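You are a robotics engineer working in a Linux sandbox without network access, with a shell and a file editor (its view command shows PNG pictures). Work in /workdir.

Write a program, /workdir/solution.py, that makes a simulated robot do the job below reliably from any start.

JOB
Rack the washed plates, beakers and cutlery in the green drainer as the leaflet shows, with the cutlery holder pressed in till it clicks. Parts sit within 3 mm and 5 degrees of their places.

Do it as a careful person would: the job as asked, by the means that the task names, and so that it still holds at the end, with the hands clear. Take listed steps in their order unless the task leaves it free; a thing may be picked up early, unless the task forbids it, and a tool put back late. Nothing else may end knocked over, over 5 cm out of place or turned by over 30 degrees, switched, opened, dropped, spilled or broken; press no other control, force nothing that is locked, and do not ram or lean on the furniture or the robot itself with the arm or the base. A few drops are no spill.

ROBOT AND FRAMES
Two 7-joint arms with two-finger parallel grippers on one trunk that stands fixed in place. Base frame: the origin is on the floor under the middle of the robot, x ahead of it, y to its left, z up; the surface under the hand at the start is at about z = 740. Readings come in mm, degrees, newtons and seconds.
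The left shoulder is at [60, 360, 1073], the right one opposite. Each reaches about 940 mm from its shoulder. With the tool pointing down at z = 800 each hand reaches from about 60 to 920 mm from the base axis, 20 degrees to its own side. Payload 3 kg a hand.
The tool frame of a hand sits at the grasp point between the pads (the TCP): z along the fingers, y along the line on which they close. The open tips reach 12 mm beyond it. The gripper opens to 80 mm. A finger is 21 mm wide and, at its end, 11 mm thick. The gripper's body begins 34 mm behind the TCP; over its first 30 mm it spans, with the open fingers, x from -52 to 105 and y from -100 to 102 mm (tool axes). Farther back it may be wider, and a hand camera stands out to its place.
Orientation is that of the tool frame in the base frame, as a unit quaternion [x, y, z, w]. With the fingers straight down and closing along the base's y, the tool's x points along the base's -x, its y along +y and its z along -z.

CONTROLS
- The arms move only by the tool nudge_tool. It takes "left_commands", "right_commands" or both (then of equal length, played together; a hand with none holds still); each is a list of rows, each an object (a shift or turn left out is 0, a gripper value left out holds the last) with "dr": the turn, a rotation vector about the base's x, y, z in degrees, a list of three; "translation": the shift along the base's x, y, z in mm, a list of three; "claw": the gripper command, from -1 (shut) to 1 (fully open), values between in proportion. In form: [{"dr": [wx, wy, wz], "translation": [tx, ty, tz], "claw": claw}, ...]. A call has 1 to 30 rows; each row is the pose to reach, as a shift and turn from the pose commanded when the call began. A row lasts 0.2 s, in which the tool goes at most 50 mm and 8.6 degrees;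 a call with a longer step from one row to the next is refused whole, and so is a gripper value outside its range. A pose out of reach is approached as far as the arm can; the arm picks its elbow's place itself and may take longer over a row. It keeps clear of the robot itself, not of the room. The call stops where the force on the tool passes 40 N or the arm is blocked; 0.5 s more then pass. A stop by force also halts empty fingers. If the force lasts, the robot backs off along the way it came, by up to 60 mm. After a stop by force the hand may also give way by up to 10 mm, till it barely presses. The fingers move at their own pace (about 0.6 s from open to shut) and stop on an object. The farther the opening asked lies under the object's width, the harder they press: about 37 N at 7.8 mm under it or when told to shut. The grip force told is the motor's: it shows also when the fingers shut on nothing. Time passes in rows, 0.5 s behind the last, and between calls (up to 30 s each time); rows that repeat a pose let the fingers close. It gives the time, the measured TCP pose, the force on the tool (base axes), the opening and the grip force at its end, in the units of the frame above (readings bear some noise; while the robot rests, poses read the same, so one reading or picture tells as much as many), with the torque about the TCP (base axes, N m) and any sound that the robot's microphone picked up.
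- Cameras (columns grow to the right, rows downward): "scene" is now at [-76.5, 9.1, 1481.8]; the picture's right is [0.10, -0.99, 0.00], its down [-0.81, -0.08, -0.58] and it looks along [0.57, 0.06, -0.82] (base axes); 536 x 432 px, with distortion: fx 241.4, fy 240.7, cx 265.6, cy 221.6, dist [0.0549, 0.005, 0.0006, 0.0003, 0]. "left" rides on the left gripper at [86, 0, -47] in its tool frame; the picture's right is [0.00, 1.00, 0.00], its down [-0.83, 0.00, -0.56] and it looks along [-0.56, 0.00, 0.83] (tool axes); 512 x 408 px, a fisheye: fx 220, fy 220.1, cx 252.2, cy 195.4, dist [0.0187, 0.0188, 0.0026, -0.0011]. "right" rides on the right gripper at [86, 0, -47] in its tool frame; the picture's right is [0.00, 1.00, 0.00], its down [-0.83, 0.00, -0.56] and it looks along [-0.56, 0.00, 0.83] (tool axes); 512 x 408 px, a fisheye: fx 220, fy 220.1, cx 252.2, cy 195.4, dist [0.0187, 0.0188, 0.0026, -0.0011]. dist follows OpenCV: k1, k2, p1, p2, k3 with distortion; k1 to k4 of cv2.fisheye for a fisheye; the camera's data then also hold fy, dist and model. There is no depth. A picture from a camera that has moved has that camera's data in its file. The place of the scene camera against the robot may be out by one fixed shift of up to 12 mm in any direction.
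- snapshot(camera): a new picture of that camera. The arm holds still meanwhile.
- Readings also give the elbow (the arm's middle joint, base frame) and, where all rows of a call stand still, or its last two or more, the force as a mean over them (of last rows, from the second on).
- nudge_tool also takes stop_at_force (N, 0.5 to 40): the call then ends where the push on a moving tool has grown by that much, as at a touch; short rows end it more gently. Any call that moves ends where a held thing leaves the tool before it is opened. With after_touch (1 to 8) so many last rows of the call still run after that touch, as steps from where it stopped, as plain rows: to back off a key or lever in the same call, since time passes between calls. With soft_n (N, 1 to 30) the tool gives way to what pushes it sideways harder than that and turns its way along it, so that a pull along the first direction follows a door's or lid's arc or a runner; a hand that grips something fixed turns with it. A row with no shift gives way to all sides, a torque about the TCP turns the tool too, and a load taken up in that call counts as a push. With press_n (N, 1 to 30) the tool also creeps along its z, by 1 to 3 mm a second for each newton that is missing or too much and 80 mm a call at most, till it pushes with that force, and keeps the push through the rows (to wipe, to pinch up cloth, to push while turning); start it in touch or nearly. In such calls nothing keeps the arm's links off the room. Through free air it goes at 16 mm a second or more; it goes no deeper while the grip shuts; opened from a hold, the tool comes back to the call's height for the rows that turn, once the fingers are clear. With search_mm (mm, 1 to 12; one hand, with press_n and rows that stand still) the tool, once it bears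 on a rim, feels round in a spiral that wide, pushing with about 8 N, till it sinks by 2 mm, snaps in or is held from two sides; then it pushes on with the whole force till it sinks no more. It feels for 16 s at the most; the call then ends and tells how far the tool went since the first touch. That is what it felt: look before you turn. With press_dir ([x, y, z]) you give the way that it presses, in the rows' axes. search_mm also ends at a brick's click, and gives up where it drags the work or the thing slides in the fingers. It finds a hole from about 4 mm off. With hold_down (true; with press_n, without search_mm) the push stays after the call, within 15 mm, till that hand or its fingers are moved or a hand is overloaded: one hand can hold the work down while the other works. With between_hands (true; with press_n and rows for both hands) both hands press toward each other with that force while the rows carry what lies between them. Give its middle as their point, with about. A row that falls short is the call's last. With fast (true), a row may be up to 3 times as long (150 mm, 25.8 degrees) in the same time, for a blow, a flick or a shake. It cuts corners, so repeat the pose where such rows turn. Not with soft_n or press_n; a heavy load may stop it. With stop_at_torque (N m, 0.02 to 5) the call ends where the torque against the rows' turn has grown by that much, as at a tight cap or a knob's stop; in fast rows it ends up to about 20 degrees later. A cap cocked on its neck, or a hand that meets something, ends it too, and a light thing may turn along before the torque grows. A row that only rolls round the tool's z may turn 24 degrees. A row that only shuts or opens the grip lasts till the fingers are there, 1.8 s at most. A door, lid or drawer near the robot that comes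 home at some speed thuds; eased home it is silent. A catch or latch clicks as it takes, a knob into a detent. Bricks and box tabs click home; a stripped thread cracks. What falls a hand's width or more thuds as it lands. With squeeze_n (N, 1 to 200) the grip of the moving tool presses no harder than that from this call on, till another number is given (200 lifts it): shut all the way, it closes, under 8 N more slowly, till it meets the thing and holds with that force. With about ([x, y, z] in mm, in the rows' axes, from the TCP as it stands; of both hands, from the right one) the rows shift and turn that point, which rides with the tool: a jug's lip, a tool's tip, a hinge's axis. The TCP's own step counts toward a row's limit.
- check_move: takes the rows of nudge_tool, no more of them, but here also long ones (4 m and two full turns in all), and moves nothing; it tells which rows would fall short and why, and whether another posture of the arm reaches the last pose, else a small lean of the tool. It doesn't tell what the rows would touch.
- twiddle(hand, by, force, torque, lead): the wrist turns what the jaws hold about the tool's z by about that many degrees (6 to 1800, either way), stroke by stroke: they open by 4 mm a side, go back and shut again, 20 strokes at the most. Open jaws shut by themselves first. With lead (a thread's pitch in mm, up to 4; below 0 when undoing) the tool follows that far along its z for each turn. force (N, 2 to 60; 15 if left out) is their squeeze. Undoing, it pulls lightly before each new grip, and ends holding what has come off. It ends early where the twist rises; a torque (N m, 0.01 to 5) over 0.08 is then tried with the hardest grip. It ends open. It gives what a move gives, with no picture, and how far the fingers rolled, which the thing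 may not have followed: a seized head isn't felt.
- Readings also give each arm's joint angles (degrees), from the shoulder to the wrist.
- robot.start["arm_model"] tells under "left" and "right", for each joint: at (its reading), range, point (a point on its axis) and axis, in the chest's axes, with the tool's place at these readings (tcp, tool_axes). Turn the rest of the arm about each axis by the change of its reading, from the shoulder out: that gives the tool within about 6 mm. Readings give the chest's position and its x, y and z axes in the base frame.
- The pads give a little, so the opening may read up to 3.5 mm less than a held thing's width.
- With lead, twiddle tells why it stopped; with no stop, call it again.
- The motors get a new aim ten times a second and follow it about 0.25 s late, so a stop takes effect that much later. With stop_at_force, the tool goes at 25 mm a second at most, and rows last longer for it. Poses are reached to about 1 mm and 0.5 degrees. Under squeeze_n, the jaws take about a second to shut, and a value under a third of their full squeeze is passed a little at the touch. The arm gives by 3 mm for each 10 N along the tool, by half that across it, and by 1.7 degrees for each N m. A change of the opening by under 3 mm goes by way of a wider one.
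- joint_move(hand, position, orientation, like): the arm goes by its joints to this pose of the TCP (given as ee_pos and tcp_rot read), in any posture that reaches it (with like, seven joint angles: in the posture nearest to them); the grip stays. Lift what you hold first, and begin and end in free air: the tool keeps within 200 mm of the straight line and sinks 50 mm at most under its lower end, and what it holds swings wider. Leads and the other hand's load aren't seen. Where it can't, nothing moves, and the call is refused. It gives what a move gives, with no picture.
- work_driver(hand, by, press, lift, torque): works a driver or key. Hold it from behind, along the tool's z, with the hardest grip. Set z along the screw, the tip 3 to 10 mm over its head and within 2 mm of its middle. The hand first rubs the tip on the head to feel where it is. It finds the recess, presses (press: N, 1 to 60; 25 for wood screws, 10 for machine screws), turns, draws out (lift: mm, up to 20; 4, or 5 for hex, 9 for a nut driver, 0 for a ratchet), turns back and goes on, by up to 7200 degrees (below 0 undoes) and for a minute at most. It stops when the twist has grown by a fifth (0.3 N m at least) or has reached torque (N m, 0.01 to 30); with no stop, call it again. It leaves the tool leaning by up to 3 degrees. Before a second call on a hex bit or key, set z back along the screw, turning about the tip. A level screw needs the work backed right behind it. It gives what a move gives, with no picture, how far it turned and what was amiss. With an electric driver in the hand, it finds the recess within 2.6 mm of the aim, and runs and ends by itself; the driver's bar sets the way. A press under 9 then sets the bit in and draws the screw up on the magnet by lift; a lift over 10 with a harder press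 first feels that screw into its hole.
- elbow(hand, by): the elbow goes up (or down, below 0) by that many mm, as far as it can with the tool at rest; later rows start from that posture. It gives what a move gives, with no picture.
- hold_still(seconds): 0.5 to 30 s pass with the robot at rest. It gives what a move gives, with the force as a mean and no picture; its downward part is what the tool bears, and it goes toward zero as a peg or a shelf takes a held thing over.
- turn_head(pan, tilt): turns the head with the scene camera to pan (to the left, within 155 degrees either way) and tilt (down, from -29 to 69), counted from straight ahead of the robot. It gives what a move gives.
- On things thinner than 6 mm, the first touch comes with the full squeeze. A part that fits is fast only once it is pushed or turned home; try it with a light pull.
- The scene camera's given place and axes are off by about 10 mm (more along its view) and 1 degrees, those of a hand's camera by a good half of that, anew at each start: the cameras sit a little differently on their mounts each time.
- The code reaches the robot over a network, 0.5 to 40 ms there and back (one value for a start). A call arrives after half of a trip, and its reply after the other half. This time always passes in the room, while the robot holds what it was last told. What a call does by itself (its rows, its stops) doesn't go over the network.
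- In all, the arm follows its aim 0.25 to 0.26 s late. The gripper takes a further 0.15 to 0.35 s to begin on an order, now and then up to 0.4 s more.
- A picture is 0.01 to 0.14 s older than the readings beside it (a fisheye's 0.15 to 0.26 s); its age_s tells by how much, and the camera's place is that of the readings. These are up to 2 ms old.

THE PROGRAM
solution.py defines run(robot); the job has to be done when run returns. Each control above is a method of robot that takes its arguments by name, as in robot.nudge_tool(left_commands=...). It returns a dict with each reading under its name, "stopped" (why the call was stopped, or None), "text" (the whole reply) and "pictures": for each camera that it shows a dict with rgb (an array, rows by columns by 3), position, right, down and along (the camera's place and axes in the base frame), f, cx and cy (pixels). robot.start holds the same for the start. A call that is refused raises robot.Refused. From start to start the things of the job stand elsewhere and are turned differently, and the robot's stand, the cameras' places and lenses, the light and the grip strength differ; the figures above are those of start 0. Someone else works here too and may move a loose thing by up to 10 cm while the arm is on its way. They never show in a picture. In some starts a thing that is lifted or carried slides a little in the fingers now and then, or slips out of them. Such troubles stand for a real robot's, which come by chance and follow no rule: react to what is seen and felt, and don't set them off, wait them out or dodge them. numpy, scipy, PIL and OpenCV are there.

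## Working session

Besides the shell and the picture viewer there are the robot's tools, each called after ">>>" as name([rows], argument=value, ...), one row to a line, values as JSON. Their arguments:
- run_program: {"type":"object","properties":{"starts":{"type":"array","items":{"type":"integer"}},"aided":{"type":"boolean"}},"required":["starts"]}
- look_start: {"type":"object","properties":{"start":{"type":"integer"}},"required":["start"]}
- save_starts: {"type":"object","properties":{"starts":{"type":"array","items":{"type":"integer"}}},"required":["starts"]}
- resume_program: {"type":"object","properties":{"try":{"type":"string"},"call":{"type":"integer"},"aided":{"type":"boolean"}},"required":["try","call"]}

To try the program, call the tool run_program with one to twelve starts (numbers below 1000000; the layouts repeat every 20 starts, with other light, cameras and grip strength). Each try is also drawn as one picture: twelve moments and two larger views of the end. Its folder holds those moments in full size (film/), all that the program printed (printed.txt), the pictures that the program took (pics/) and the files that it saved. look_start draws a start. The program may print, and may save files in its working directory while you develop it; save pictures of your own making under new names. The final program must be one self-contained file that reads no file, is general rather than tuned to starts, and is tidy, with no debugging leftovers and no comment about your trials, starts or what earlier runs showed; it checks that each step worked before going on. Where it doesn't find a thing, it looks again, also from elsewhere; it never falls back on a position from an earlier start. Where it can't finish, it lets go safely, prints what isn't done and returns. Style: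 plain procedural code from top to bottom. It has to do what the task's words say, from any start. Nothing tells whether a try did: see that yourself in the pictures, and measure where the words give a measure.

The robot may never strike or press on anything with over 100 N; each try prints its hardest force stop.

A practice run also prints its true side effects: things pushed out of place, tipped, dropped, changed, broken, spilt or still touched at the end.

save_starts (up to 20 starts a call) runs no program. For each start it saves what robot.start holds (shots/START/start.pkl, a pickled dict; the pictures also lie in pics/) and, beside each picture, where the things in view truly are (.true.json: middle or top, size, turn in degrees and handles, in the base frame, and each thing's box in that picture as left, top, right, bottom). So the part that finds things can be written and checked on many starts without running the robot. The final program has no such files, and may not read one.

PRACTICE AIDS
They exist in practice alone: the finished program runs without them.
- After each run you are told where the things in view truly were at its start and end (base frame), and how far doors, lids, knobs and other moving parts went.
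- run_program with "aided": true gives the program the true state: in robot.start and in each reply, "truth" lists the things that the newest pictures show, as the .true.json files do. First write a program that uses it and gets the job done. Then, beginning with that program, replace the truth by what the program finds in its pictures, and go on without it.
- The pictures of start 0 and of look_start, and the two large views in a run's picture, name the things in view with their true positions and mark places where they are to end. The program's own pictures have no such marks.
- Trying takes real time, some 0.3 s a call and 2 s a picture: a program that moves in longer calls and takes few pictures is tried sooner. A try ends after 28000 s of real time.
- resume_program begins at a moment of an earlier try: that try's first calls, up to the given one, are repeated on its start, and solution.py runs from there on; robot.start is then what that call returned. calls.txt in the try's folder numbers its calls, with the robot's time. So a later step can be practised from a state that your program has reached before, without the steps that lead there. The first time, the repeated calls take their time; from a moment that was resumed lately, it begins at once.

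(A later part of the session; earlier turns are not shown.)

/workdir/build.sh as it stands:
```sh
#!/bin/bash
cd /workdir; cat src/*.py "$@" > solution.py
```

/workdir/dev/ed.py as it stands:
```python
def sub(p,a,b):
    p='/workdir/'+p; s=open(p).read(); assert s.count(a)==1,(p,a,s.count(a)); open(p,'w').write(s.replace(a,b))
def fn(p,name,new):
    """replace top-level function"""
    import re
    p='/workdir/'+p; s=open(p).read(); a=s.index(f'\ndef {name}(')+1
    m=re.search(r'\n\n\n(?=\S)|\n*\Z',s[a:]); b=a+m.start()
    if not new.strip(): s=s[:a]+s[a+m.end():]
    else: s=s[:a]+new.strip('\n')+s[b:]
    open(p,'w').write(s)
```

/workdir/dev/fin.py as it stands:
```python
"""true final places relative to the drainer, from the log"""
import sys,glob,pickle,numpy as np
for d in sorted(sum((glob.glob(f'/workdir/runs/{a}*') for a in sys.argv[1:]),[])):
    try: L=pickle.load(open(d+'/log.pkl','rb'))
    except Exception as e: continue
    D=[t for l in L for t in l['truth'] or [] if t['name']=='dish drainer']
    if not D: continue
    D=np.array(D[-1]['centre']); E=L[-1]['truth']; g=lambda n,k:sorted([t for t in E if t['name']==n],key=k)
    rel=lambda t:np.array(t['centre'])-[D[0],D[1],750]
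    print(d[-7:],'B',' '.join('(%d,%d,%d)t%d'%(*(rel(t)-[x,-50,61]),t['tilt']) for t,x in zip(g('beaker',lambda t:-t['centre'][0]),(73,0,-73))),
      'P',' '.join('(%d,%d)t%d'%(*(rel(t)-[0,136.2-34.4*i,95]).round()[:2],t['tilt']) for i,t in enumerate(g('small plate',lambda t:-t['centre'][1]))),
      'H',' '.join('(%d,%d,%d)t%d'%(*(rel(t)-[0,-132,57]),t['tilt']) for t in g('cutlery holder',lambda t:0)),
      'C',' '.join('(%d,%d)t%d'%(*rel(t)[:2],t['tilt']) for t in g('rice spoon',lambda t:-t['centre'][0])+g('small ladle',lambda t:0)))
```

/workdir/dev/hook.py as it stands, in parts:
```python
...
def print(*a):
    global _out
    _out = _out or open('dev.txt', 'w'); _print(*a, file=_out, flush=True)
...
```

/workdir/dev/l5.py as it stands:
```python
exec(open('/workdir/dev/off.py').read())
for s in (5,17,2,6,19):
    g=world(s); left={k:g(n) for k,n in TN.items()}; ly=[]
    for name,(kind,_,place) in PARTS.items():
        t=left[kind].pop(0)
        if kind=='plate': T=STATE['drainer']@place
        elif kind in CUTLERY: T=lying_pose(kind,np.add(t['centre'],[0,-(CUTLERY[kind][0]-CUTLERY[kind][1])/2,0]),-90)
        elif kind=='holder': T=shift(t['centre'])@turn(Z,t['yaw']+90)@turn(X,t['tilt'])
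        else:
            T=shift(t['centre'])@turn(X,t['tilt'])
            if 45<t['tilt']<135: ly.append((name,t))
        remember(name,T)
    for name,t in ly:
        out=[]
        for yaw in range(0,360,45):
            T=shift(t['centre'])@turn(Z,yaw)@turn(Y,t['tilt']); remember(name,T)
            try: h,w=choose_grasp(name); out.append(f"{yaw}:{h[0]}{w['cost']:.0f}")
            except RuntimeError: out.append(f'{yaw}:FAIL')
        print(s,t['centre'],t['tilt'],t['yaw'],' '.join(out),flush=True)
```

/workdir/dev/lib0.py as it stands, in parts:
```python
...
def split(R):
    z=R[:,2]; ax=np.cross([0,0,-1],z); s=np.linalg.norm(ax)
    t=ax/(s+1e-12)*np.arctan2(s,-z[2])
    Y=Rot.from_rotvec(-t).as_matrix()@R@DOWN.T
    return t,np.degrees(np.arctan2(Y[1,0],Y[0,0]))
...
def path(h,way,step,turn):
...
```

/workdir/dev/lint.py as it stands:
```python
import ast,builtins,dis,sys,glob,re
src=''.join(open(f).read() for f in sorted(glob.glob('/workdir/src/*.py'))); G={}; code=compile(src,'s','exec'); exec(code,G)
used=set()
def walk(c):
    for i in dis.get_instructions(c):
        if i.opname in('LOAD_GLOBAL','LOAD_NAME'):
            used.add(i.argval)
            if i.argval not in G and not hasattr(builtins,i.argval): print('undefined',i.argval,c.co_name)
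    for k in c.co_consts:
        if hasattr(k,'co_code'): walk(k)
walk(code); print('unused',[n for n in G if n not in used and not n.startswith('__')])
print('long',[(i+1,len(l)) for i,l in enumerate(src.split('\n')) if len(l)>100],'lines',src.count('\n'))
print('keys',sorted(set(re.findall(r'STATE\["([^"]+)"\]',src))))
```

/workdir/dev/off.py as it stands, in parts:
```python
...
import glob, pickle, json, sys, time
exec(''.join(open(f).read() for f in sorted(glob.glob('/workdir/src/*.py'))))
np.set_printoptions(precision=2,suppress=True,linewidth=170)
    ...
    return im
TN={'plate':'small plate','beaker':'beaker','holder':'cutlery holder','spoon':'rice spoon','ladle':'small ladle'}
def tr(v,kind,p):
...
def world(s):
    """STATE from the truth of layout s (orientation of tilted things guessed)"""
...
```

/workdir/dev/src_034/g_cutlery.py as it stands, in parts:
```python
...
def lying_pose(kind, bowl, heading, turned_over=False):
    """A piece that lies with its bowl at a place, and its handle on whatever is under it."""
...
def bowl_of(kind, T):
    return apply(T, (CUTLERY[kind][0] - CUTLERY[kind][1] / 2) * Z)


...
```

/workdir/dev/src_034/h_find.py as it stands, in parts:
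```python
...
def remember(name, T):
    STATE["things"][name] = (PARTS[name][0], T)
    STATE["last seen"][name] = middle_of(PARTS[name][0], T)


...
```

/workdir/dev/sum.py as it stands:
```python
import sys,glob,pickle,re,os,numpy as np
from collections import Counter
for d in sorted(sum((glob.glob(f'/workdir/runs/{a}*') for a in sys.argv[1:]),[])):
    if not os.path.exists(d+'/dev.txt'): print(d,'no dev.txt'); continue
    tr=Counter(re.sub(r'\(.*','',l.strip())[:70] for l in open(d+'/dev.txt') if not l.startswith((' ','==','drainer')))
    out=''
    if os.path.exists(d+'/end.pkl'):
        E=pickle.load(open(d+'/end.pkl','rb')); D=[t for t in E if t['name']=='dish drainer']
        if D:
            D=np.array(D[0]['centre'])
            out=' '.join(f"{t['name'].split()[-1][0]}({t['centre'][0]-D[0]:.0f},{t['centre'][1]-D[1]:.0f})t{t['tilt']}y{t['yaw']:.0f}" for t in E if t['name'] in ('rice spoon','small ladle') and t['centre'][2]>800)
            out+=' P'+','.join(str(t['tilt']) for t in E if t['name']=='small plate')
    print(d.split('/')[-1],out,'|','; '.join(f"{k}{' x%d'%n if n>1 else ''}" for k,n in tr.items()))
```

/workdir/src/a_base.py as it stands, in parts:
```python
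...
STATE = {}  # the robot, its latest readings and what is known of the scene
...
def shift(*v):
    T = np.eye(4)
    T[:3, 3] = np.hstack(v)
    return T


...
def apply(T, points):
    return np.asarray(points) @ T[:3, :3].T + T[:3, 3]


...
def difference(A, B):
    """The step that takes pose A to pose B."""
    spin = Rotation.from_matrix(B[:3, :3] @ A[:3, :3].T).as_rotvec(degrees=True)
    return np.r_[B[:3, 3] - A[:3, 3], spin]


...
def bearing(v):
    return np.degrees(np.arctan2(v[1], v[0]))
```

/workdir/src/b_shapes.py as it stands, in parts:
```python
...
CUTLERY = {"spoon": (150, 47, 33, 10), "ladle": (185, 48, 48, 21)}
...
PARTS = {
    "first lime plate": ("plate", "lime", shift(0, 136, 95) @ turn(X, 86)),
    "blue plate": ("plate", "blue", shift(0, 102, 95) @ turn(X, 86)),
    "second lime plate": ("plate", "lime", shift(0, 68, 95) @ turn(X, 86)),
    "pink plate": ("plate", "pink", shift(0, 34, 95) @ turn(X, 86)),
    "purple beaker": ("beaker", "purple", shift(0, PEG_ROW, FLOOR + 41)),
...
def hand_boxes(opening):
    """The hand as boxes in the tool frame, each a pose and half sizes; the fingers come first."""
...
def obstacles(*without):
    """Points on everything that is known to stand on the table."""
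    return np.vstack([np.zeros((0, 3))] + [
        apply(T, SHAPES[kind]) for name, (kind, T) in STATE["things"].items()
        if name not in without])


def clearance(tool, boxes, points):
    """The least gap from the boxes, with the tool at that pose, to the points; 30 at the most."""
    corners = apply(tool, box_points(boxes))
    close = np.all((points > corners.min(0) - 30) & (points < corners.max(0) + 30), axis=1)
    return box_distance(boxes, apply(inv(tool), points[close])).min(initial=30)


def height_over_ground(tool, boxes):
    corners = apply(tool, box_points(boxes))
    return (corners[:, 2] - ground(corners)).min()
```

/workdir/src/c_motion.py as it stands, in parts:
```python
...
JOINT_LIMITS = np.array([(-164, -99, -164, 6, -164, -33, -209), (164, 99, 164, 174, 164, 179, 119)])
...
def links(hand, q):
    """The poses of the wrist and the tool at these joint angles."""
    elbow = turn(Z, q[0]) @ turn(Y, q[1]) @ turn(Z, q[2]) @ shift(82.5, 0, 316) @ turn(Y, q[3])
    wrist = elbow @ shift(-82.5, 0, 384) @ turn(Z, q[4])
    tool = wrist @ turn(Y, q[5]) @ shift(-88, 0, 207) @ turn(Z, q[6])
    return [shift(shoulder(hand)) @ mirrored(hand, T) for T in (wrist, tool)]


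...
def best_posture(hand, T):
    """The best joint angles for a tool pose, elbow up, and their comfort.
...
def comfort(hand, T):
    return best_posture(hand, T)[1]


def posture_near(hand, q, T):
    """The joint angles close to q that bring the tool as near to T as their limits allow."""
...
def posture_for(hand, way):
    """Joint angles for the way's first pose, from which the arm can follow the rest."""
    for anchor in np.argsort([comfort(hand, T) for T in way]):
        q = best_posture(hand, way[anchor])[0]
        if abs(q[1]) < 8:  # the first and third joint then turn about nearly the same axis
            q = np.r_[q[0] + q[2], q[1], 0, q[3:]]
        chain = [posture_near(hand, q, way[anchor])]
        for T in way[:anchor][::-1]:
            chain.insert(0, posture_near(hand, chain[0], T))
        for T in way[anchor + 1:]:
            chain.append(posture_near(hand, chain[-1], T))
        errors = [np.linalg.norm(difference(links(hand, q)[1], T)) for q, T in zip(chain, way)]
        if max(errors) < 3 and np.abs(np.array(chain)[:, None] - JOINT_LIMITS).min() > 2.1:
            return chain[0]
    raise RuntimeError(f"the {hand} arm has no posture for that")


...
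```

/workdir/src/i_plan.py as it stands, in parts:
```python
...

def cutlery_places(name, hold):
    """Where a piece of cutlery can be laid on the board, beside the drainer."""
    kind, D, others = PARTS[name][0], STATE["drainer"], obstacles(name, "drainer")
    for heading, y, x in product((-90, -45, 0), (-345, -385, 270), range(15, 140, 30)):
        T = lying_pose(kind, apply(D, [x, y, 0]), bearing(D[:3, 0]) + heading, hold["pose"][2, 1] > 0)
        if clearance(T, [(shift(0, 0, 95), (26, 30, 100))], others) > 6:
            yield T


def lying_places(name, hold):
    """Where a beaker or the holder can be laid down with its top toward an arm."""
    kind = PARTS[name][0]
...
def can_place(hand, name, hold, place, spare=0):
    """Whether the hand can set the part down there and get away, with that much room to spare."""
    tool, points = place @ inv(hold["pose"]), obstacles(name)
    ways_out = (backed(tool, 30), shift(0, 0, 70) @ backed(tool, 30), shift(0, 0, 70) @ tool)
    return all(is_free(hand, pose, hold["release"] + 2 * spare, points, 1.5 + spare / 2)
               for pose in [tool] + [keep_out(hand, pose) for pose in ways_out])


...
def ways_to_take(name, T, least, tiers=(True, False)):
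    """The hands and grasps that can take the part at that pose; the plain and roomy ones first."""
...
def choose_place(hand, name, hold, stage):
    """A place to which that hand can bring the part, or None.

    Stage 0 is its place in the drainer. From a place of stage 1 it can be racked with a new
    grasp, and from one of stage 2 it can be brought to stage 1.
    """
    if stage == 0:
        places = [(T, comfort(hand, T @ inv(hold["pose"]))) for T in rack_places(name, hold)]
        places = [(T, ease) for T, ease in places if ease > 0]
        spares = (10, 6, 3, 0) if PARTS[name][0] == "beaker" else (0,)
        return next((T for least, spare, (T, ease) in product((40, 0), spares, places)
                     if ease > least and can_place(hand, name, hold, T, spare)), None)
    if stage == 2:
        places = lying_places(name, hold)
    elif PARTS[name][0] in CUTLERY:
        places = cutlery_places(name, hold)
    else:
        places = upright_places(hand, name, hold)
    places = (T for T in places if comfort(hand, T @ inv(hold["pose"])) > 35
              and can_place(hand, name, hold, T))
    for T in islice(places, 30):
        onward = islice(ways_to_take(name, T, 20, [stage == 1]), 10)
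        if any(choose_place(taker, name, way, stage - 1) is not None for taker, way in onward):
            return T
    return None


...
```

```bash
cd /workdir && cat > dev/l1.py <<'EOF'
exec(open('/workdir/dev/off.py').read())
for s in eval(sys.argv[1]):
    g=world(s); D=STATE['drainer']
    for name,(kind,_,place) in PARTS.items():
        if kind!='ladle': remember(name,D@place)
    t=g('small ladle')[0]; kind='ladle'; name='ladle'
    T=lying_pose(kind,np.add(t['centre'],[0,-(CUTLERY[kind][0]-CUTLERY[kind][1])/2,0]),-90); remember(name,T)
    for hand,w in list(ways_to_take(name,T,20))[:2]:
        print(hand,w['cost'],w['tool'][:3,3],(T@w['tool'])[:3,2],(T@w['tool'])[:3,0])
        for P in list(cutlery_places(name,w))[::3]:
            tool=P@w['tool']; ok=can_place(hand,name,w,P)
            print('  ',bowl_of(kind,P).round(),bearing(P[:3,2]).round(),int(comfort(hand,tool)),ok,height_over_ground(tool,hand_boxes(18)[:6]).round(1),height_over_ground(tool,hand_boxes(18)[6:]).round(1),ok and len(list(islice(ways_to_take(name,P,20,[True]),3))))
        break
EOF
python dev/l1.py "[0]"
```

```text
right 55.45833333333334 [ 0. -1. 85.] [-0.   -0.52 -0.86] [ 0.   -0.86  0.52]
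   [ 420. -320.  771.] -90.0 147 False -4.8 10.7 False
   [ 510. -320.  771.] -90.0 144 False -4.8 10.7 False
   [ 450. -360.  771.] -90.0 144 False -4.8 11.1 False
   [ 540. -360.  771.] -90.0 143 False -4.8 11.1 False
   [480. 295. 771.] -90.0 -100 False -4.8 11.1 False
   [ 420. -320.  771.] -45.0 84 False -4.8 11.1 False
   [ 510. -320.  771.] -45.0 90 False -4.8 11.1 False
   [ 450. -360.  771.] -45.0 97 False -4.8 11.1 False
   [ 540. -360.  771.] -45.0 97 False -4.8 11.1 False
   [480. 295. 771.] -45.0 -100 False -4.8 11.1 False
   [ 420. -320.  771.] 0.0 -212 False -4.8 11.1 False
   [ 510. -320.  771.] 0.0 1 False -4.8 11.1 False
   [ 450. -360.  771.] 0.0 -142 False -4.8 11.1 False
   [ 540. -360.  771.] 0.0 1 False -4.8 11.1 False
   [480. 295. 771.] 0.0 -72 False -4.8 11.1 False
```

```bash
cd /workdir && cat > /tmp/e1.py <<'EOF'
import sys; sys.path.insert(0,'/workdir/dev')
from ed import *
fn('src/i_plan.py','cutlery_places','''
def cutlery_places(name, hold):
    """Where a piece of cutlery can be laid beside the drainer, as low as the fingertips go."""
    kind, D, others = PARTS[name][0], STATE["drainer"], obstacles(name, "drainer")
    for heading, y, x in product((-90, -45, 0), (-365, -330, 270), range(15, 140, 30)):
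        bowl, turned_over = apply(D, [x, y, 0]), hold["pose"][2, 1] > 0
        T = lying_pose(kind, bowl, bearing(D[:3, 0]) + heading, turned_over)
        gap = height_over_ground(T @ inv(hold["pose"]), hand_boxes(20)[:2])
        if clearance(T, [(shift(0, 0, 95), (26, 30, 100))], others) > 6:
            yield shift(0, 0, max(1.5 - gap, 0)) @ T
''')
EOF
python /tmp/e1.py; python dev/l1.py "[0]" | head -8; cat > dev/l4.py <<'EOF'
exec(open('/workdir/dev/plantest.py').read().split('rng=')[0])
_pf=posture_for
def posture_for(hand,W):
    try: return _pf(hand,W)
    except RuntimeError:
        print([int(comfort(hand,p)) for p in W])
        anchor=np.argmin([comfort(hand,p) for p in W]); q=best_posture(hand,W[anchor])[0]
        if abs(q[1])<8: q=np.r_[q[0]+q[2],q[1],0,q[3:]]
        chain=[posture_near(hand,q,W[anchor])]
        for P in W[:anchor][::-1]: chain.insert(0,posture_near(hand,chain[0],P))
        for P in W[anchor+1:]: chain.append(posture_near(hand,chain[-1],P))
        for q,P in zip(chain,W): print(q.round(1),np.linalg.norm(difference(links(hand,q)[1],P)).round(1))
        raise
exec('rng='+open('/workdir/dev/plantest.py').read().split('rng=')[1])
EOF
(python dev/l4.py "[10]" > /tmp/p1.txt & python dev/l4.py "[0,8,19]" > /tmp/p2.txt; wait; cat /tmp/p1.txt /tmp/p2.txt)
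```

```text
right 55.45833333333334 [ 0. -1. 85.] [-0.   -0.52 -0.86] [ 0.   -0.86  0.52]
   [ 420. -340.  777.] -90.0 149 False 1.5 9.4 False
   [ 510. -340.  777.] -90.0 146 False 1.5 17.4 False
   [ 450. -305.  777.] -90.0 149 False 1.5 17.4 False
   [ 540. -305.  777.] -90.0 145 False 1.5 17.4 False
   [480. 295. 777.] -90.0 -100 False 1.5 17.4 False
   [ 420. -340.  777.] -45.0 74 False 1.5 17.4 False
   [ 510. -340.  777.] -45.0 89 False 1.5 17.4 False
[13, 7, 22, 16, 13, 15, 16, 17, 18]
[ -5.4  -5.8  -0.7 170.9  11.5  24.1 -72.6] 0.1
[ -2.7   1.   -0.8 172.   18.5  16.6 -77.3] 0.6
[ -7.2   9.4   6.7 170.6  27.6   9.5 -83.8] 0.2
[ -6.4   6.4   5.3 171.5  25.1  11.6 -81.8] 0.0
[ -7.4   0.2   4.2 171.   16.9  18.1 -75.3] 0.1
[ -8.2  -8.4   5.4 170.7  13.4  26.8 -71.1] 0.1
[ -7.4 -15.5   6.7 170.5  13.   34.1 -68.2] 0.0
[ -6.2 -21.5   7.8 170.2  13.4  40.1 -65.8] 0.0
[ -6.  -27.5   7.8 170.   12.9  46.3 -64.7] 0.0
10 first lime plate:FAIL the left arm has no posture for that(3s) pL0/146/139 pL0/146/125 pL0/126/146 bR47/144/149>(9s) bR0/38/150 bR0/137/147 bR0/148/132 hR0/148/149 sR0/63/146 sR0/51/98 lR54/51/98> lR0/139/142 [ 166. -722.  775.] [ 731.  746. 1380.]
0 pL0/27/146 pL0/147/149 pL0/148/147 pL0/124/147 bR47/144/148>(9s) bR0/24/148 bR0/146/148 bR0/147/128 hR0/119/125 sR0/63/147 sR0/37/133 lR55/29/98> lR0/141/148 [ 169. -722.  775.] [ 712.  722. 1382.]
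8 pL0/62/95 pL0/148/111 pL0/146/130 pL0/128/146 bR0/149/147 bR0/150/148 bR0/89/94 hR0/149/149 sR0/36/133 sR0/55/68 lR50/66/147> lR0/109/112 [ 166. -722.  775.] [ 726.  855. 1379.]
19 pL0/18/146 pL0/146/149 pL0/148/147 pL0/88/147 bR0/108/148 bR57/15/128>(6s) bR0/147/148 bL0/149/42 hR0/101/125 sR0/63/147 sR0/37/133 lR55/29/98> lR0/141/148 [ 169. -722.  752.] [ 763.  758. 1381.]
```

```bash
cd /workdir && cat > /tmp/e1.py <<'EOF'
import sys; sys.path.insert(0,'/workdir/dev')
from ed import *
sub('src/c_motion.py','''        errors = [np.linalg.norm(difference(links(hand, q)[1], T)) for q, T in zip(chain, way)]
        if max(errors) < 3 and np.abs(np.array(chain)[:, None] - JOINT_LIMITS).min() > 2.1:
''','''        if all(np.linalg.norm(difference(links(hand, q)[1], T)) < 3 for q, T in zip(chain, way)):
''')
sub('src/i_plan.py','ways_to_take(name, T, 20, [stage == 1])','ways_to_take(name, T, 35, [stage == 1])')
EOF
python /tmp/e1.py; sed -i 's/for s in (5,17,2,6,19)/for s in (5,17)/' dev/l5.py; sed 's#/workdir/src/#/workdir/dev/src_034/#' dev/off.py > /tmp/off_old.py; sed 's#/workdir/dev/off.py#/tmp/off_old.py#' dev/l5.py > /tmp/l5old.py; (python dev/l5.py > /tmp/p1.txt & python /tmp/l5old.py > /tmp/p2.txt; wait; cat /tmp/p1.txt /tmp/p2.txt); grep -A3 "beaker call" runs/034_start177/dev.txt | grep grasp | cut -c1-150;  grep -A3 "beaker call" runs/024_start105/dev.txt | grep grasp | cut -c1-150
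```

```text
5 [675.0, -88.0, 775.0] 80 99.0 0:r53 45:r52 90:FAIL 135:r47 180:r52 225:r48 270:FAIL 315:r52
17 [733.0, -154.0, 766.0] 94 -91.0 0:FAIL 45:r66 90:r66 135:FAIL 180:r73 225:r57 270:r57 315:FAIL
5 [675.0, -88.0, 775.0] 80 99.0 0:r53 45:r52 90:FAIL 135:r47 180:r52 225:r48 270:FAIL 315:r52
17 [733.0, -154.0, 766.0] 94 -91.0 0:FAIL 45:r66 90:r66 135:FAIL 180:r73 225:r57 270:r57 315:FAIL
   grasp right at [ 640.2 -385.7  791. ] tilt 0/-46 q [ -5.  28.   2. 120.  -2.  32. -33.] cost 0 comfort 147 0.5s
   grasp right at [704.8 -36.2 787.4] tilt 16/-0 q [25. 62. -1. 56.  8. 77. 24.] cost 0 comfort 15 0.7s
   grasp right at [ 732.7 -153.6  765.2] tilt 93/-3 q [17. 55. -1. 79.  2. 49. 18.] cost 53 comfort 67 9.2s
   grasp right at [ 744.4 -172.2  766.9] tilt 95/-166 q [ 15.  46.   0. 107.  -2.   7.   3.] cost 52 comfort 105 6.0s
   grasp right at [ 747.2 -177.9  781.1] tilt 0/4 q [ 16.  47.  -2.  86.   2.  47. -33.] cost 0 comfort 87 0.6s
   grasp right at [ 680.9 -388.   780.8] tilt 0/21 tool [-0.   0.1 -2.8] cost 0 comfort 175 0.3s
   grasp right at [ 507.6 -320.7  790.7] tilt 0/146 tool [-0.1 -0.2  1.3] cost 0 comfort 149 0.4s
   grasp right at [674.8 -86.  777.7] tilt 91/3 tool [-0.1  1.3  2.6] cost 59 comfort 116 9.1s
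   grasp right at [674.1 -87.1 775.7] tilt 80/9 tool [ 1.5 -9.9  8.6] cost 53 comfort 140 10.5s
   grasp right at [ 700.  -228.1  766.8] tilt 95/-169 tool [ 1.1 -5.3 11.4] cost 57 comfort 178 8.6s
   grasp right at [ 699.3 -224.2  780.8] tilt 0/20 tool [-0.1  0.2  0.2] cost 0 comfort 143 0.4s
```

```bash
cd /workdir && ./build.sh dev/hook.py && python -c "import ast;ast.parse(open('solution.py').read())" && python dev/lint.py | head -30; df -h /workdir | tail -1
```

```text
unused ['run']
long [(108, 102), (151, 103), (241, 101), (918, 102), (1163, 101), (1169, 101), (1297, 104), (1339, 102), (1394, 101)] lines 1893
keys ['drainer', 'failed grasps', 'gains', 'held', 'last seen', 'mounts', 'racked', 'readings', 'robot', 'things', 'tries', 'trouble']
/dev/vda        252G  2.2G   80G   3% /
```

>>> run_program(starts=[180,185,188,190,199,197,181,182,184,187,189,196], aided=true)

```text
start 180: the program ran to its end; ended at 1186 s after 748 calls; force stops 1, the hardest at 40 N; side effects: none; picture: runs/035_start180/film.png
truly, at the start (base frame, mm): small plate middle [315.0, 295.0, 763.0], turned -90.0 degrees; small plate middle [561.0, 502.0, 763.0], turned 109.0 degrees; small plate middle [495.0, 295.0, 763.0], turned -90.0 degrees; small plate middle [322.0, 549.0, 763.0], turned -2.0 degrees; beaker middle [358.0, -415.0, 787.0], turned 136.0 degrees; beaker middle [615.0, -359.0, 781.0], turned 126.0 degrees; beaker middle [581.0, -156.0, 791.0], turned 21.0 degrees; rice spoon middle [390.0, -255.0, 755.0], turned 27.0 degrees; rice spoon middle [333.0, -255.0, 755.0], turned 27.0 degrees; small ladle middle [270.0, -273.0, 761.0], turned 101.0 degrees; cutlery holder middle [465.0, -240.0, 788.0], turned -179.0 degrees; drainer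 leaflet middle [761.0, 166.0, 873.0], turned -86.0 degrees; dish drainer middle [405.0, 25.0, 794.0], turned -90.0 degrees; long draining board middle [405.0, 90.0, 754.0], turned -90.0 degrees
truly, at the end (base frame, mm): small plate middle [405.0, 94.0, 846.0], turned 0.0 degrees; small plate middle [405.0, 128.0, 844.0], turned 177.0 degrees; small plate middle [405.0, 162.0, 846.0], turned 0.0 degrees; small plate middle [405.0, 60.0, 844.0], turned 1.0 degrees; beaker middle [333.0, -26.0, 811.0], turned -150.0 degrees; beaker middle [405.0, -24.0, 811.0], turned -149.0 degrees; beaker middle [478.0, -25.0, 811.0], turned 81.0 degrees; rice spoon middle [362.0, -125.0, 850.0], turned -90.0 degrees; rice spoon middle [449.0, -125.0, 850.0], turned -86.0 degrees; small ladle middle [406.0, -135.0, 865.0], turned -88.0 degrees; cutlery holder middle [405.0, -107.0, 808.0], turned 90.0 degrees
real 4472 racked 11

start 185: the program ran to its end; ended at 942 s after 620 calls; force stops 0; side effects: none; picture: runs/035_start185/film.png
truly, at the start (base frame, mm): small plate middle [345.0, 206.0, 763.0], turned -14.0 degrees; small plate middle [587.0, 368.0, 763.0], turned -172.0 degrees; small plate middle [545.0, 195.0, 763.0], turned -90.0 degrees; small plate middle [327.0, 409.0, 763.0], turned 94.0 degrees; beaker middle [675.0, -88.0, 775.0], turned 99.0 degrees; beaker middle [508.0, -321.0, 791.0], turned 102.0 degrees; beaker middle [681.0, -388.0, 781.0], turned 23.0 degrees; rice spoon middle [440.0, -355.0, 755.0], turned 27.0 degrees; rice spoon middle [383.0, -355.0, 755.0], turned 27.0 degrees; small ladle middle [320.0, -373.0, 761.0], turned 100.0 degrees; cutlery holder middle [520.0, -471.0, 788.0], turned -13.0 degrees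; drainer leaflet middle [813.0, 60.0, 873.0], turned -92.0 degrees; long draining board middle [455.0, -10.0, 754.0], turned -90.0 degrees; dish drainer middle [455.0, -75.0, 794.0], turned -90.0 degrees
truly, at the end (base frame, mm): small plate middle [455.0, -7.0, 846.0], turned 1.0 degrees; small plate middle [455.0, 27.0, 846.0], turned -171.0 degrees; small plate middle [455.0, 61.0, 844.0], turned -3.0 degrees; small plate middle [455.0, -41.0, 844.0], turned 3.0 degrees; beaker middle [382.0, -125.0, 811.0], turned 177.0 degrees; beaker middle [456.0, -124.0, 811.0], turned 146.0 degrees; beaker middle [529.0, -124.0, 811.0], turned 117.0 degrees; rice spoon middle [498.0, -225.0, 851.0], turned -89.0 degrees; rice spoon middle [411.0, -225.0, 850.0], turned -93.0 degrees; small ladle middle [455.0, -235.0, 866.0], turned -90.0 degrees; cutlery holder middle [455.0, -208.0, 808.0], turned -90.0 degrees; steaming rack middle [372.0, 984.0, 791.0], turned -90.0 degrees
real 1521 racked 11

start 188: the program ran to its end; ended at 2833 s after 1957 calls; force stops 5, the hardest at 50 N; side effects: drain beaker0 is still touched; picture: runs/035_start188/film.png
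truly, at the start (base frame, mm): small plate middle [315.0, 395.0, 763.0], turned -90.0 degrees; small plate middle [511.0, 660.0, 763.0], turned 104.0 degrees; small plate middle [536.0, 429.0, 763.0], turned 94.0 degrees; small plate middle [315.0, 575.0, 763.0], turned -90.0 degrees; beaker middle [512.0, -117.0, 791.0], turned 82.0 degrees; beaker middle [618.0, -115.0, 781.0], turned 4.0 degrees; beaker middle [444.0, -276.0, 791.0], turned 89.0 degrees; rice spoon middle [390.0, -155.0, 755.0], turned 26.0 degrees; rice spoon middle [333.0, -155.0, 755.0], turned 26.0 degrees; small ladle middle [270.0, -173.0, 761.0], turned 100.0 degrees; cutlery holder middle [587.0, -344.0, 778.0], turned 86.0 degrees; dish drainer middle [405.0, 125.0, 794.0], turned -90.0 degrees; long draining board middle [405.0, 190.0, 754.0], turned -90.0 degrees; drainer leaflet middle [748.0, 198.0, 873.0], turned -85.0 degrees
truly, at the end (base frame, mm): small plate middle [405.0, 167.0, 849.0], turned 6.0 degrees; small plate middle [405.0, 193.0, 848.0], turned -154.0 degrees; small plate middle [405.0, 227.0, 848.0], turned -164.0 degrees; small plate middle [405.0, 138.0, 848.0], turned -172.0 degrees; beaker middle [90.0, 246.0, 766.0], turned 104.0 degrees; beaker middle [404.0, 57.0, 817.0], turned 16.0 degrees; beaker middle [641.0, 100.0, 766.0], turned 1.0 degrees; rice spoon middle [390.0, -155.0, 755.0], turned 27.0 degrees; rice spoon middle [333.0, -155.0, 755.0], turned 27.0 degrees; small ladle middle [270.0, -172.0, 761.0], turned 100.0 degrees; cutlery holder middle [500.0, -152.0, 788.0], turned -61.0 degrees
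real 4678 racked 0

start 190: the program ran to its end; ended at 737 s after 491 calls; force stops 0; side effects: none; picture: runs/035_start190/film.png
truly, at the start (base frame, mm): small plate middle [272.0, 347.0, 763.0], turned 16.0 degrees; small plate middle [567.0, 541.0, 763.0], turned 166.0 degrees; small plate middle [495.0, 345.0, 763.0], turned -90.0 degrees; small plate middle [338.0, 545.0, 763.0], turned -166.0 degrees; beaker middle [399.0, -373.0, 786.0], turned -53.0 degrees; beaker middle [561.0, -369.0, 787.0], turned 169.0 degrees; beaker middle [629.0, -155.0, 781.0], turned -64.0 degrees; rice spoon middle [390.0, -205.0, 755.0], turned 27.0 degrees; rice spoon middle [333.0, -205.0, 755.0], turned 27.0 degrees; small ladle middle [270.0, -223.0, 761.0], turned 101.0 degrees; cutlery holder middle [517.0, -174.0, 788.0], turned -16.0 degrees; drainer leaflet middle [705.0, 133.0, 873.0], turned -88.0 degrees; dish drainer middle [405.0, 75.0, 794.0], turned -90.0 degrees; long draining board middle [405.0, 140.0, 754.0], turned -90.0 degrees
truly, at the end (base frame, mm): small plate middle [405.0, 143.0, 844.0], turned 174.0 degrees; small plate middle [405.0, 177.0, 846.0], turned -180.0 degrees; small plate middle [405.0, 211.0, 844.0], turned -6.0 degrees; small plate middle [405.0, 109.0, 846.0], turned -179.0 degrees; beaker middle [333.0, 25.0, 811.0], turned -89.0 degrees; beaker middle [405.0, 25.0, 811.0], turned 170.0 degrees; beaker middle [476.0, 25.0, 811.0], turned 4.0 degrees; rice spoon middle [362.0, -75.0, 850.0], turned -91.0 degrees; rice spoon middle [449.0, -75.0, 850.0], turned -87.0 degrees; small ladle middle [405.0, -85.0, 866.0], turned -89.0 degrees; cutlery holder middle [405.0, -58.0, 808.0], turned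 -90.0 degrees
real 1114 racked 11

start 199: the program ran to its end; ended at 1142 s after 766 calls; force stops 0; side effects: none; picture: runs/035_start199/film.png
truly, at the start (base frame, mm): small plate middle [270.0, 330.0, 763.0], turned -148.0 degrees; small plate middle [537.0, 562.0, 763.0], turned 114.0 degrees; small plate middle [523.0, 305.0, 763.0], turned -82.0 degrees; small plate middle [281.0, 539.0, 763.0], turned -95.0 degrees; beaker middle [465.0, -437.0, 781.0], turned -61.0 degrees; beaker middle [641.0, -342.0, 765.0], turned 120.0 degrees; beaker middle [583.0, 78.0, 791.0], turned -90.0 degrees; rice spoon middle [390.0, -255.0, 755.0], turned 26.0 degrees; rice spoon middle [333.0, -255.0, 755.0], turned 26.0 degrees; small ladle middle [270.0, -273.0, 761.0], turned 101.0 degrees; cutlery holder middle [461.0, -305.0, 788.0], turned 4.0 degrees; drainer leaflet middle [749.0, 27.0, 873.0], turned -87.0 degrees; long draining board middle [405.0, 90.0, 754.0], turned -90.0 degrees; dish drainer middle [405.0, 25.0, 794.0], turned -90.0 degrees
truly, at the end (base frame, mm): small plate middle [405.0, 93.0, 844.0], turned -161.0 degrees; small plate middle [405.0, 127.0, 846.0], turned 178.0 degrees; small plate middle [405.0, 161.0, 846.0], turned -1.0 degrees; small plate middle [405.0, 58.0, 847.0], turned -2.0 degrees; beaker middle [332.0, -24.0, 811.0], turned -30.0 degrees; beaker middle [406.0, -25.0, 811.0], turned -154.0 degrees; beaker middle [478.0, -24.0, 811.0], turned 91.0 degrees; rice spoon middle [361.0, -124.0, 850.0], turned -95.0 degrees; rice spoon middle [451.0, -123.0, 851.0], turned -88.0 degrees; small ladle middle [406.0, -293.0, 753.0], turned -44.0 degrees; cutlery holder middle [405.0, -108.0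, 808.0], turned -90.0 degrees
real 1761 racked 10

start 197: the program ran to its end; ended at 909 s after 590 calls; force stops 0; side effects: none; picture: runs/035_start197/film.png
truly, at the start (base frame, mm): small plate middle [403.0, 283.0, 763.0], turned -179.0 degrees; small plate middle [595.0, 475.0, 763.0], turned -90.0 degrees; small plate middle [595.0, 295.0, 763.0], turned -90.0 degrees; small plate middle [399.0, 510.0, 763.0], turned 25.0 degrees; beaker middle [705.0, -37.0, 787.0], turned -134.0 degrees; beaker middle [641.0, -386.0, 791.0], turned 22.0 degrees; beaker middle [733.0, -153.0, 766.0], turned -91.0 degrees; rice spoon middle [490.0, -255.0, 755.0], turned 26.0 degrees; rice spoon middle [433.0, -255.0, 755.0], turned 26.0 degrees; small ladle middle [370.0, -273.0, 761.0], turned 100.0 degrees; cutlery holder middle [484.0, -465.0, 757.0], turned 68.0 degrees; drainer leaflet middle [866.0, 95.0, 873.0], turned -93.0 degrees; dish drainer middle [505.0, 25.0, 794.0], turned -90.0 degrees; long draining board middle [505.0, 90.0, 754.0], turned -90.0 degrees
truly, at the end (base frame, mm): small plate middle [505.0, 93.0, 846.0], turned -177.0 degrees; small plate middle [505.0, 127.0, 844.0], turned -162.0 degrees; small plate middle [505.0, 161.0, 846.0], turned 5.0 degrees; small plate middle [505.0, 59.0, 846.0], turned 5.0 degrees; beaker middle [432.0, -24.0, 811.0], turned -48.0 degrees; beaker middle [505.0, -24.0, 811.0], turned 74.0 degrees; beaker middle [577.0, -25.0, 811.0], turned 3.0 degrees; rice spoon middle [459.0, -123.0, 851.0], turned -90.0 degrees; rice spoon middle [547.0, -125.0, 850.0], turned -96.0 degrees; small ladle middle [504.0, -135.0, 866.0], turned -94.0 degrees; cutlery holder middle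 [505.0, -108.0, 808.0], turned -90.0 degrees
real 1329 racked 11

start 181: the program ran to its end; ended at 1995 s after 1452 calls; force stops 0; side effects: none; picture: runs/035_start181/film.png
truly, at the start (base frame, mm): small plate middle [415.0, 295.0, 763.0], turned -90.0 degrees; small plate middle [676.0, 488.0, 763.0], turned 3.0 degrees; small plate middle [626.0, 312.0, 763.0], turned -180.0 degrees; small plate middle [457.0, 523.0, 763.0], turned -51.0 degrees; beaker middle [735.0, -205.0, 781.0], turned 10.0 degrees; beaker middle [561.0, -283.0, 791.0], turned 18.0 degrees; beaker middle [708.0, 8.0, 787.0], turned -122.0 degrees; rice spoon middle [490.0, -255.0, 755.0], turned 27.0 degrees; rice spoon middle [433.0, -255.0, 755.0], turned 27.0 degrees; small ladle middle [370.0, -273.0, 761.0], turned 101.0 degrees; cutlery holder middle [492.0, -367.0, 788.0], turned -88.0 degrees; dish drainer middle [505.0, 25.0, 794.0], turned -90.0 degrees; long draining board middle [505.0, 90.0, 754.0], turned -90.0 degrees; drainer leaflet middle [862.0, 156.0, 873.0], turned -90.0 degrees
truly, at the end (base frame, mm): small plate middle [506.0, 88.0, 847.0], turned -176.0 degrees; small plate middle [505.0, 112.0, 848.0], turned -10.0 degrees; small plate middle [505.0, 144.0, 847.0], turned 156.0 degrees; small plate middle [505.0, 55.0, 847.0], turned -4.0 degrees; beaker middle [431.0, -25.0, 816.0], turned 32.0 degrees; beaker middle [505.0, -25.0, 816.0], turned 80.0 degrees; beaker middle [579.0, -26.0, 816.0], turned -87.0 degrees; rice spoon middle [490.0, -255.0, 755.0], turned 27.0 degrees; rice spoon middle [433.0, -255.0, 755.0], turned 27.0 degrees; small ladle middle [370.0, -272.0, 761.0], turned 100.0 degrees; cutlery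 holder middle [603.0, -229.0, 788.0], turned -66.0 degrees
real 3250 racked 4

start 182: the simulator could not run this start; take another

start 184: the program ran to its end; ended at 1884 s after 1348 calls; force stops 0; side effects: none; picture: runs/035_start184/film.png
truly, at the start (base frame, mm): small plate middle [361.0, 325.0, 763.0], turned 178.0 degrees; small plate middle [617.0, 509.0, 763.0], turned -53.0 degrees; small plate middle [594.0, 281.0, 763.0], turned 179.0 degrees; small plate middle [337.0, 553.0, 763.0], turned -57.0 degrees; beaker middle [484.0, -424.0, 781.0], turned 89.0 degrees; beaker middle [394.0, -428.0, 781.0], turned -134.0 degrees; beaker middle [677.0, -356.0, 781.0], turned -150.0 degrees; rice spoon middle [440.0, -255.0, 755.0], turned 27.0 degrees; rice spoon middle [383.0, -255.0, 755.0], turned 27.0 degrees; small ladle middle [320.0, -273.0, 761.0], turned 101.0 degrees; cutlery holder middle [595.0, -215.0, 788.0], turned -74.0 degrees; drainer leaflet middle [795.0, 125.0, 873.0], turned -88.0 degrees; dish drainer middle [455.0, 25.0, 794.0], turned -90.0 degrees; long draining board middle [455.0, 90.0, 754.0], turned -90.0 degrees
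truly, at the end (base frame, mm): small plate middle [455.0, 74.0, 850.0], turned 171.0 degrees; small plate middle [455.0, 107.0, 849.0], turned 10.0 degrees; small plate middle [455.0, 142.0, 847.0], turned 168.0 degrees; small plate middle [454.0, 46.0, 851.0], turned 1.0 degrees; beaker middle [381.0, -28.0, 817.0], turned 149.0 degrees; beaker middle [451.0, -30.0, 817.0], turned -79.0 degrees; beaker middle [528.0, -28.0, 816.0], turned -76.0 degrees; rice spoon middle [440.0, -255.0, 755.0], turned 27.0 degrees; rice spoon middle [383.0, -255.0, 755.0], turned 27.0 degrees; small ladle middle [320.0, -273.0, 761.0], turned 100.0 degrees; cutlery holder middle [556.0, -225.0, 788.0], turned 90.0 degrees
real 2971 racked 3

start 187: the program ran to its end; ended at 733 s after 510 calls; force stops 0; side effects: none; picture: runs/035_start187/film.png
truly, at the start (base frame, mm): small plate middle [415.0, 195.0, 763.0], turned -90.0 degrees; small plate middle [665.0, 439.0, 763.0], turned -70.0 degrees; small plate middle [595.0, 195.0, 763.0], turned -90.0 degrees; small plate middle [409.0, 404.0, 763.0], turned 93.0 degrees; beaker middle [668.0, -537.0, 781.0], turned -105.0 degrees; beaker middle [728.0, -395.0, 781.0], turned 27.0 degrees; beaker middle [570.0, -464.0, 791.0], turned -17.0 degrees; rice spoon middle [490.0, -355.0, 755.0], turned 26.0 degrees; rice spoon middle [433.0, -355.0, 755.0], turned 26.0 degrees; small ladle middle [370.0, -373.0, 761.0], turned 100.0 degrees; cutlery holder middle [454.0, -529.0, 778.0], turned -82.0 degrees; dish drainer middle [505.0, -75.0, 794.0], turned -90.0 degrees; long draining board middle [505.0, -10.0, 754.0], turned -90.0 degrees; drainer leaflet middle [827.0, 91.0, 873.0], turned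 -88.0 degrees
truly, at the end (base frame, mm): small plate middle [505.0, -7.0, 846.0], turned 176.0 degrees; small plate middle [505.0, 27.0, 846.0], turned -2.0 degrees; small plate middle [505.0, 61.0, 846.0], turned -13.0 degrees; small plate middle [505.0, -41.0, 846.0], turned 170.0 degrees; beaker middle [433.0, -125.0, 811.0], turned -74.0 degrees; beaker middle [505.0, -126.0, 811.0], turned 87.0 degrees; beaker middle [577.0, -124.0, 811.0], turned 79.0 degrees; rice spoon middle [461.0, -223.0, 850.0], turned -92.0 degrees; rice spoon middle [549.0, -223.0, 850.0], turned -89.0 degrees; small ladle middle [507.0, -233.0, 866.0], turned -87.0 degrees; cutlery holder middle [505.0, -207.0, 808.0], turned -90.0 degrees; steaming rack middle [422.0, 984.0, 791.0], turned -90.0 degrees
real 1166 racked 11

start 189: the simulator could not run this start; take another

start 196: the program ran to its end; ended at 647 s after 424 calls; force stops 0; side effects: none; picture: runs/035_start196/film.png
truly, at the start (base frame, mm): small plate middle [415.0, 195.0, 763.0], turned -90.0 degrees; small plate middle [674.0, 389.0, 763.0], turned -5.0 degrees; small plate middle [595.0, 195.0, 763.0], turned -90.0 degrees; small plate middle [460.0, 434.0, 763.0], turned 130.0 degrees; beaker middle [715.0, -443.0, 781.0], turned -95.0 degrees; beaker middle [545.0, -532.0, 781.0], turned -118.0 degrees; beaker middle [738.0, -284.0, 781.0], turned 84.0 degrees; rice spoon middle [490.0, -355.0, 755.0], turned 27.0 degrees; rice spoon middle [433.0, -355.0, 755.0], turned 27.0 degrees; small ladle middle [370.0, -373.0, 761.0], turned 101.0 degrees; cutlery holder middle [606.0, -370.0, 788.0], turned 108.0 degrees; long draining board middle [505.0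, -10.0, 754.0], turned -90.0 degrees; dish drainer middle [505.0, -75.0, 794.0], turned -90.0 degrees; drainer leaflet middle [847.0, 57.0, 873.0], turned -96.0 degrees
truly, at the end (base frame, mm): small plate middle [505.0, 61.0, 844.0], turned -19.0 degrees; small plate middle [505.0, 27.0, 844.0], turned 3.0 degrees; small plate middle [505.0, -7.0, 845.0], turned -15.0 degrees; small plate middle [505.0, -41.0, 844.0], turned 179.0 degrees; beaker middle [432.0, -125.0, 811.0], turned -31.0 degrees; beaker middle [505.0, -125.0, 811.0], turned -51.0 degrees; beaker middle [578.0, -124.0, 811.0], turned 170.0 degrees; rice spoon middle [461.0, -224.0, 850.0], turned -92.0 degrees; rice spoon middle [549.0, -224.0, 851.0], turned -86.0 degrees; small ladle middle [505.0, -233.0, 866.0], turned -90.0 degrees; cutlery holder middle [505.0, -207.0, 808.0], turned 90.0 degrees; steaming rack middle [422.0, 984.0, 791.0], turned -90.0 degrees
real 947 racked 11
```

```bash
cd /workdir; python dev/sum.py 035 | cut -c1-900; python dev/fin.py 035; ls -la runs/035_start188 | head -20
```

```text
035_start180  | orange beaker: it slipped out of the fingers x2; orange beaker: it is no longer where it was x2; near spoon: it slipped out of the fingers; near spoon: it is no longer where it was; orange beaker: it is no longer in its place; yellow beaker: it is no longer in its place; yellow beaker: it slipped out of the fingers; Everything is racked.
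035_start181  | cutlery holder: the right hand fell short of its pose; cutlery holder: it does not go down x30; right hand: it slipped out of the fingers x3; orange beaker: it is no longer in its place; yellow beaker: it is no longer in its place; purple beaker: it is no longer in its place; blue plate: it is no longer in its place; first lime plate: it is no longer in its place; first lime plate: there is no way to take it x11; blue plate: there is no way to take it; blue plate: it was not found x4; purple beaker: the hand met something; second lime plate: it is no longer in its place; second lime plate: there is no way to take it x8; second lime plate: it was not found; Not done: first lime plate, blue plate, second lime plate, cutlery hol
035_start182  | cutlery holder: the right hand fell short of its pose x2; cutlery holder: the hand met something x2; right hand: the right hand fell short of its pose; cutlery holder: stopped in row 2 ; cutlery holder: it does not go down x23; cutlery holder: it slipped out of the fingers; orange beaker: it is no longer in its place; yellow beaker: it is no longer in its place; purple beaker: it is no longer in its place; pink plate: it is no longer in its place; second lime plate: it is no longer in its place; blue plate: it is no longer in its place; first lime plate: it is no longer in its place; first lime plate: there is no way to take it x3; first lime plate: it was not found x3; blue plate: there is no way to take it x8; blue plate: it was not found; second lime plate: there is no way to take it x8; second lime plate: it was not found; pink plate: there is no way to take it x11; p
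035_start184  | cutlery holder: the right hand fell short of its pose; cutlery holder: it does not go down x30; orange beaker: it is no longer in its place; yellow beaker: it is no longer in its place x2; pink plate: it is no longer in its place; second lime plate: it is no longer in its place; blue plate: it is no longer in its place; first lime plate: it is no longer in its place; first lime plate: there is no way to take it x10; first lime plate: it was not found; blue plate: there is no way to take it x11; second lime plate: there is no way to take it x11; pink plate: there is no way to take it x11; yellow beaker: it does not go down x4; Not done: first lime plate, blue plate, second lime plate, pink plate,
035_start185  | pink plate: it slipped out of the fingers x2; yellow beaker: it is no longer where it was; far spoon: it is no longer where it was; ladle: it has slid in the fingers; right hand: it slipped out of the fingers; Everything is racked.
035_start187  | first lime plate: it slipped out of the fingers; far spoon: it slipped out of the fingers; Everything is racked.
035_start188  | cutlery holder: the right hand fell short of its pose x5; cutlery holder: stopped in row 5 ; cutlery holder: stopped in row 4 ; cutlery holder: the hand met something; cutlery holder: stopped in row 2  x2; cutlery holder: it does not go down x21; right hand: it slipped out of the fingers; right hand: the right hand fell short of its pose x3; orange beaker: it is no longer in its place; yellow beaker: it is no longer in its place; purple beaker: it is no longer in its place; pink plate: it is no longer in its place; second lime plate: it is no longer in its place; blue plate: it is no longer in its place; first lime plate: it is no longer in its place; first lime plate: there is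 no way to take it x11; blue plate: there is no way to take it x11; second lime plate: there is no way to take it x11; pink plate: it was not found x4; purple beaker: the hand met something x9; yell
035_start189  | second lime plate: it is no longer where it was; cutlery holder: the right hand fell short of its pose x2; cutlery holder: the hand met something x2; right hand: the right hand fell short of its pose; cutlery holder: it does not go down x27; orange beaker: it is no longer in its place; yellow beaker: it is no longer in its place; purple beaker: it is no longer in its place; pink plate: it is no longer in its place; second lime plate: it is no longer in its place; blue plate: it is no longer in its place; first lime plate: it is no longer in its place; first lime plate: there is no way to take it x11; blue plate: there is no way to take it x11; second lime plate: there is no way to take it x10; pink plate: there is no way to take it x8; pink plate: it was not found; purple beaker: there is no way to take it
035_start190  | Everything is racked.
035_start196  | Everything is racked.
035_start197  | yellow beaker: there is no way to take it; far spoon: it slipped out of the fingers; near spoon: it has slid in the fingers; Everything is racked.
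035_start199  | second lime plate: stopped in row 1 ; ladle: it slipped out of the fingers; ladle: it was not found x4; Not done: ladle
tart180 B (0,-1,0)t0 (0,0,0)t0 (1,-2,0)t0 P (0,0)t86 (0,0)t86 (0,1)t86 (0,1)t86 H (0,-1,1)t2 C (44,-151)t16 (-43,-151)t16 (1,-161)t16
tart181 B (1,4,5)t1 (0,5,5)t1 (-1,5,5)t1 P (0,-12)t109 (0,-10)t105 (1,1)t89 (0,2)t85 H (98,-117,-19)t0 C (-15,-275)t90 (-72,-275)t90 (-135,-292)t90
tart184 B (1,4,5)t1 (-3,2,6)t1 (0,4,6)t1 P (1,-12)t109 (1,-13)t109 (1,-11)t109 (0,-5)t95 H (102,-111,-19)t0 C (-14,-273)t90 (-71,-273)t90 (-134,-291)t90
tart185 B (1,1,0)t0 (1,1,0)t0 (0,0,0)t0 P (0,0)t86 (0,0)t86 (0,1)t86 (0,1)t86 H (0,-1,1)t1 C (43,-150)t13 (-44,-150)t15 (0,-160)t15
tart187 B (-1,1,0)t0 (0,-1,0)t0 (1,0,0)t0 P (0,0)t86 (0,0)t86 (0,1)t86 (0,1)t86 H (0,0,1)t0 C (44,-148)t14 (-44,-148)t14 (2,-158)t14
tart188 B (163,47,-45)t94 (-1,4,6)t1 (-242,193,-45)t94 P (0,-12)t109 (0,-12)t109 (0,-3)t96 (0,2)t85 H (95,-123,-19)t0 C (-15,-258)t90 (-72,-258)t90 (-135,-275)t90
tart190 B (-2,0,0)t0 (0,0,0)t0 (1,0,0)t0 P (0,0)t86 (0,0)t86 (0,1)t86 (0,1)t86 H (0,-1,1)t2 C (44,-150)t15 (-43,-150)t15 (0,-160)t15
tart196 B (0,1,0)t0 (0,0,0)t0 (0,0,0)t0 P (0,0)t86 (0,0)t86 (0,1)t86 (0,1)t86 H (0,0,1)t1 C (44,-149)t14 (-44,-149)t14 (0,-158)t14
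tart197 B (-1,0,0)t0 (0,1,0)t0 (0,1,0)t0 P (0,0)t86 (0,0)t86 (0,1)t86 (0,1)t86 H (0,-1,1)t1 C (42,-150)t15 (-46,-148)t11 (-1,-160)t15
tart199 B (0,1,0)t0 (1,0,0)t0 (0,1,0)t0 P (0,0)t86 (0,0)t86 (0,1)t86 (0,0)t88 H (0,-1,1)t1 C (46,-148)t11 (-44,-149)t14 (1,-318)t83
total 210960
drwxr-xr-x  4 agent agent      4096 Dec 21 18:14 .
drwxr-xr-x 87 agent agent      4096 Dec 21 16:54 ..
-rw-r--r--  1 agent agent     46389 Jan  1  1970 calls.txt
-rw-r--r--  1 agent agent     21560 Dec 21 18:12 dev.txt
-rw-r--r--  1 agent agent      1414 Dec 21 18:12 end.pkl
drwxr-xr-x  2 agent agent      4096 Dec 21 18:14 film
-rw-r--r--  1 agent agent   1294570 Jan  1  1970 film.png
-rw-r--r--  1 agent agent   7061525 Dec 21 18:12 log.pkl
drwxr-xr-x  2 agent agent     24576 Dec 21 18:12 pics
-rw-r--r--  1 agent agent        19 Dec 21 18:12 printed.txt
-rw-r--r--  1 agent agent     89557 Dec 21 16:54 solution.py
-rw-r--r--  1 agent agent      5088 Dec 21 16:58 state_100.pkl
-rw-r--r--  1 agent agent      9536 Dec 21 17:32 state_1000.pkl
-rw-r--r--  1 agent agent      9536 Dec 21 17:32 state_1003.pkl
-rw-r--r--  1 agent agent      9536 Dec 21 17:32 state_1006.pkl
-rw-r--r--  1 agent agent      9536 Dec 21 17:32 state_1009.pkl
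-rw-r--r--  1 agent agent      9536 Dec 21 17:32 state_1012.pkl
-rw-r--r--  1 agent agent      9536 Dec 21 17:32 state_1015.pkl
-rw-r--r--  1 agent agent      9536 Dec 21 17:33 state_1018.pkl
```

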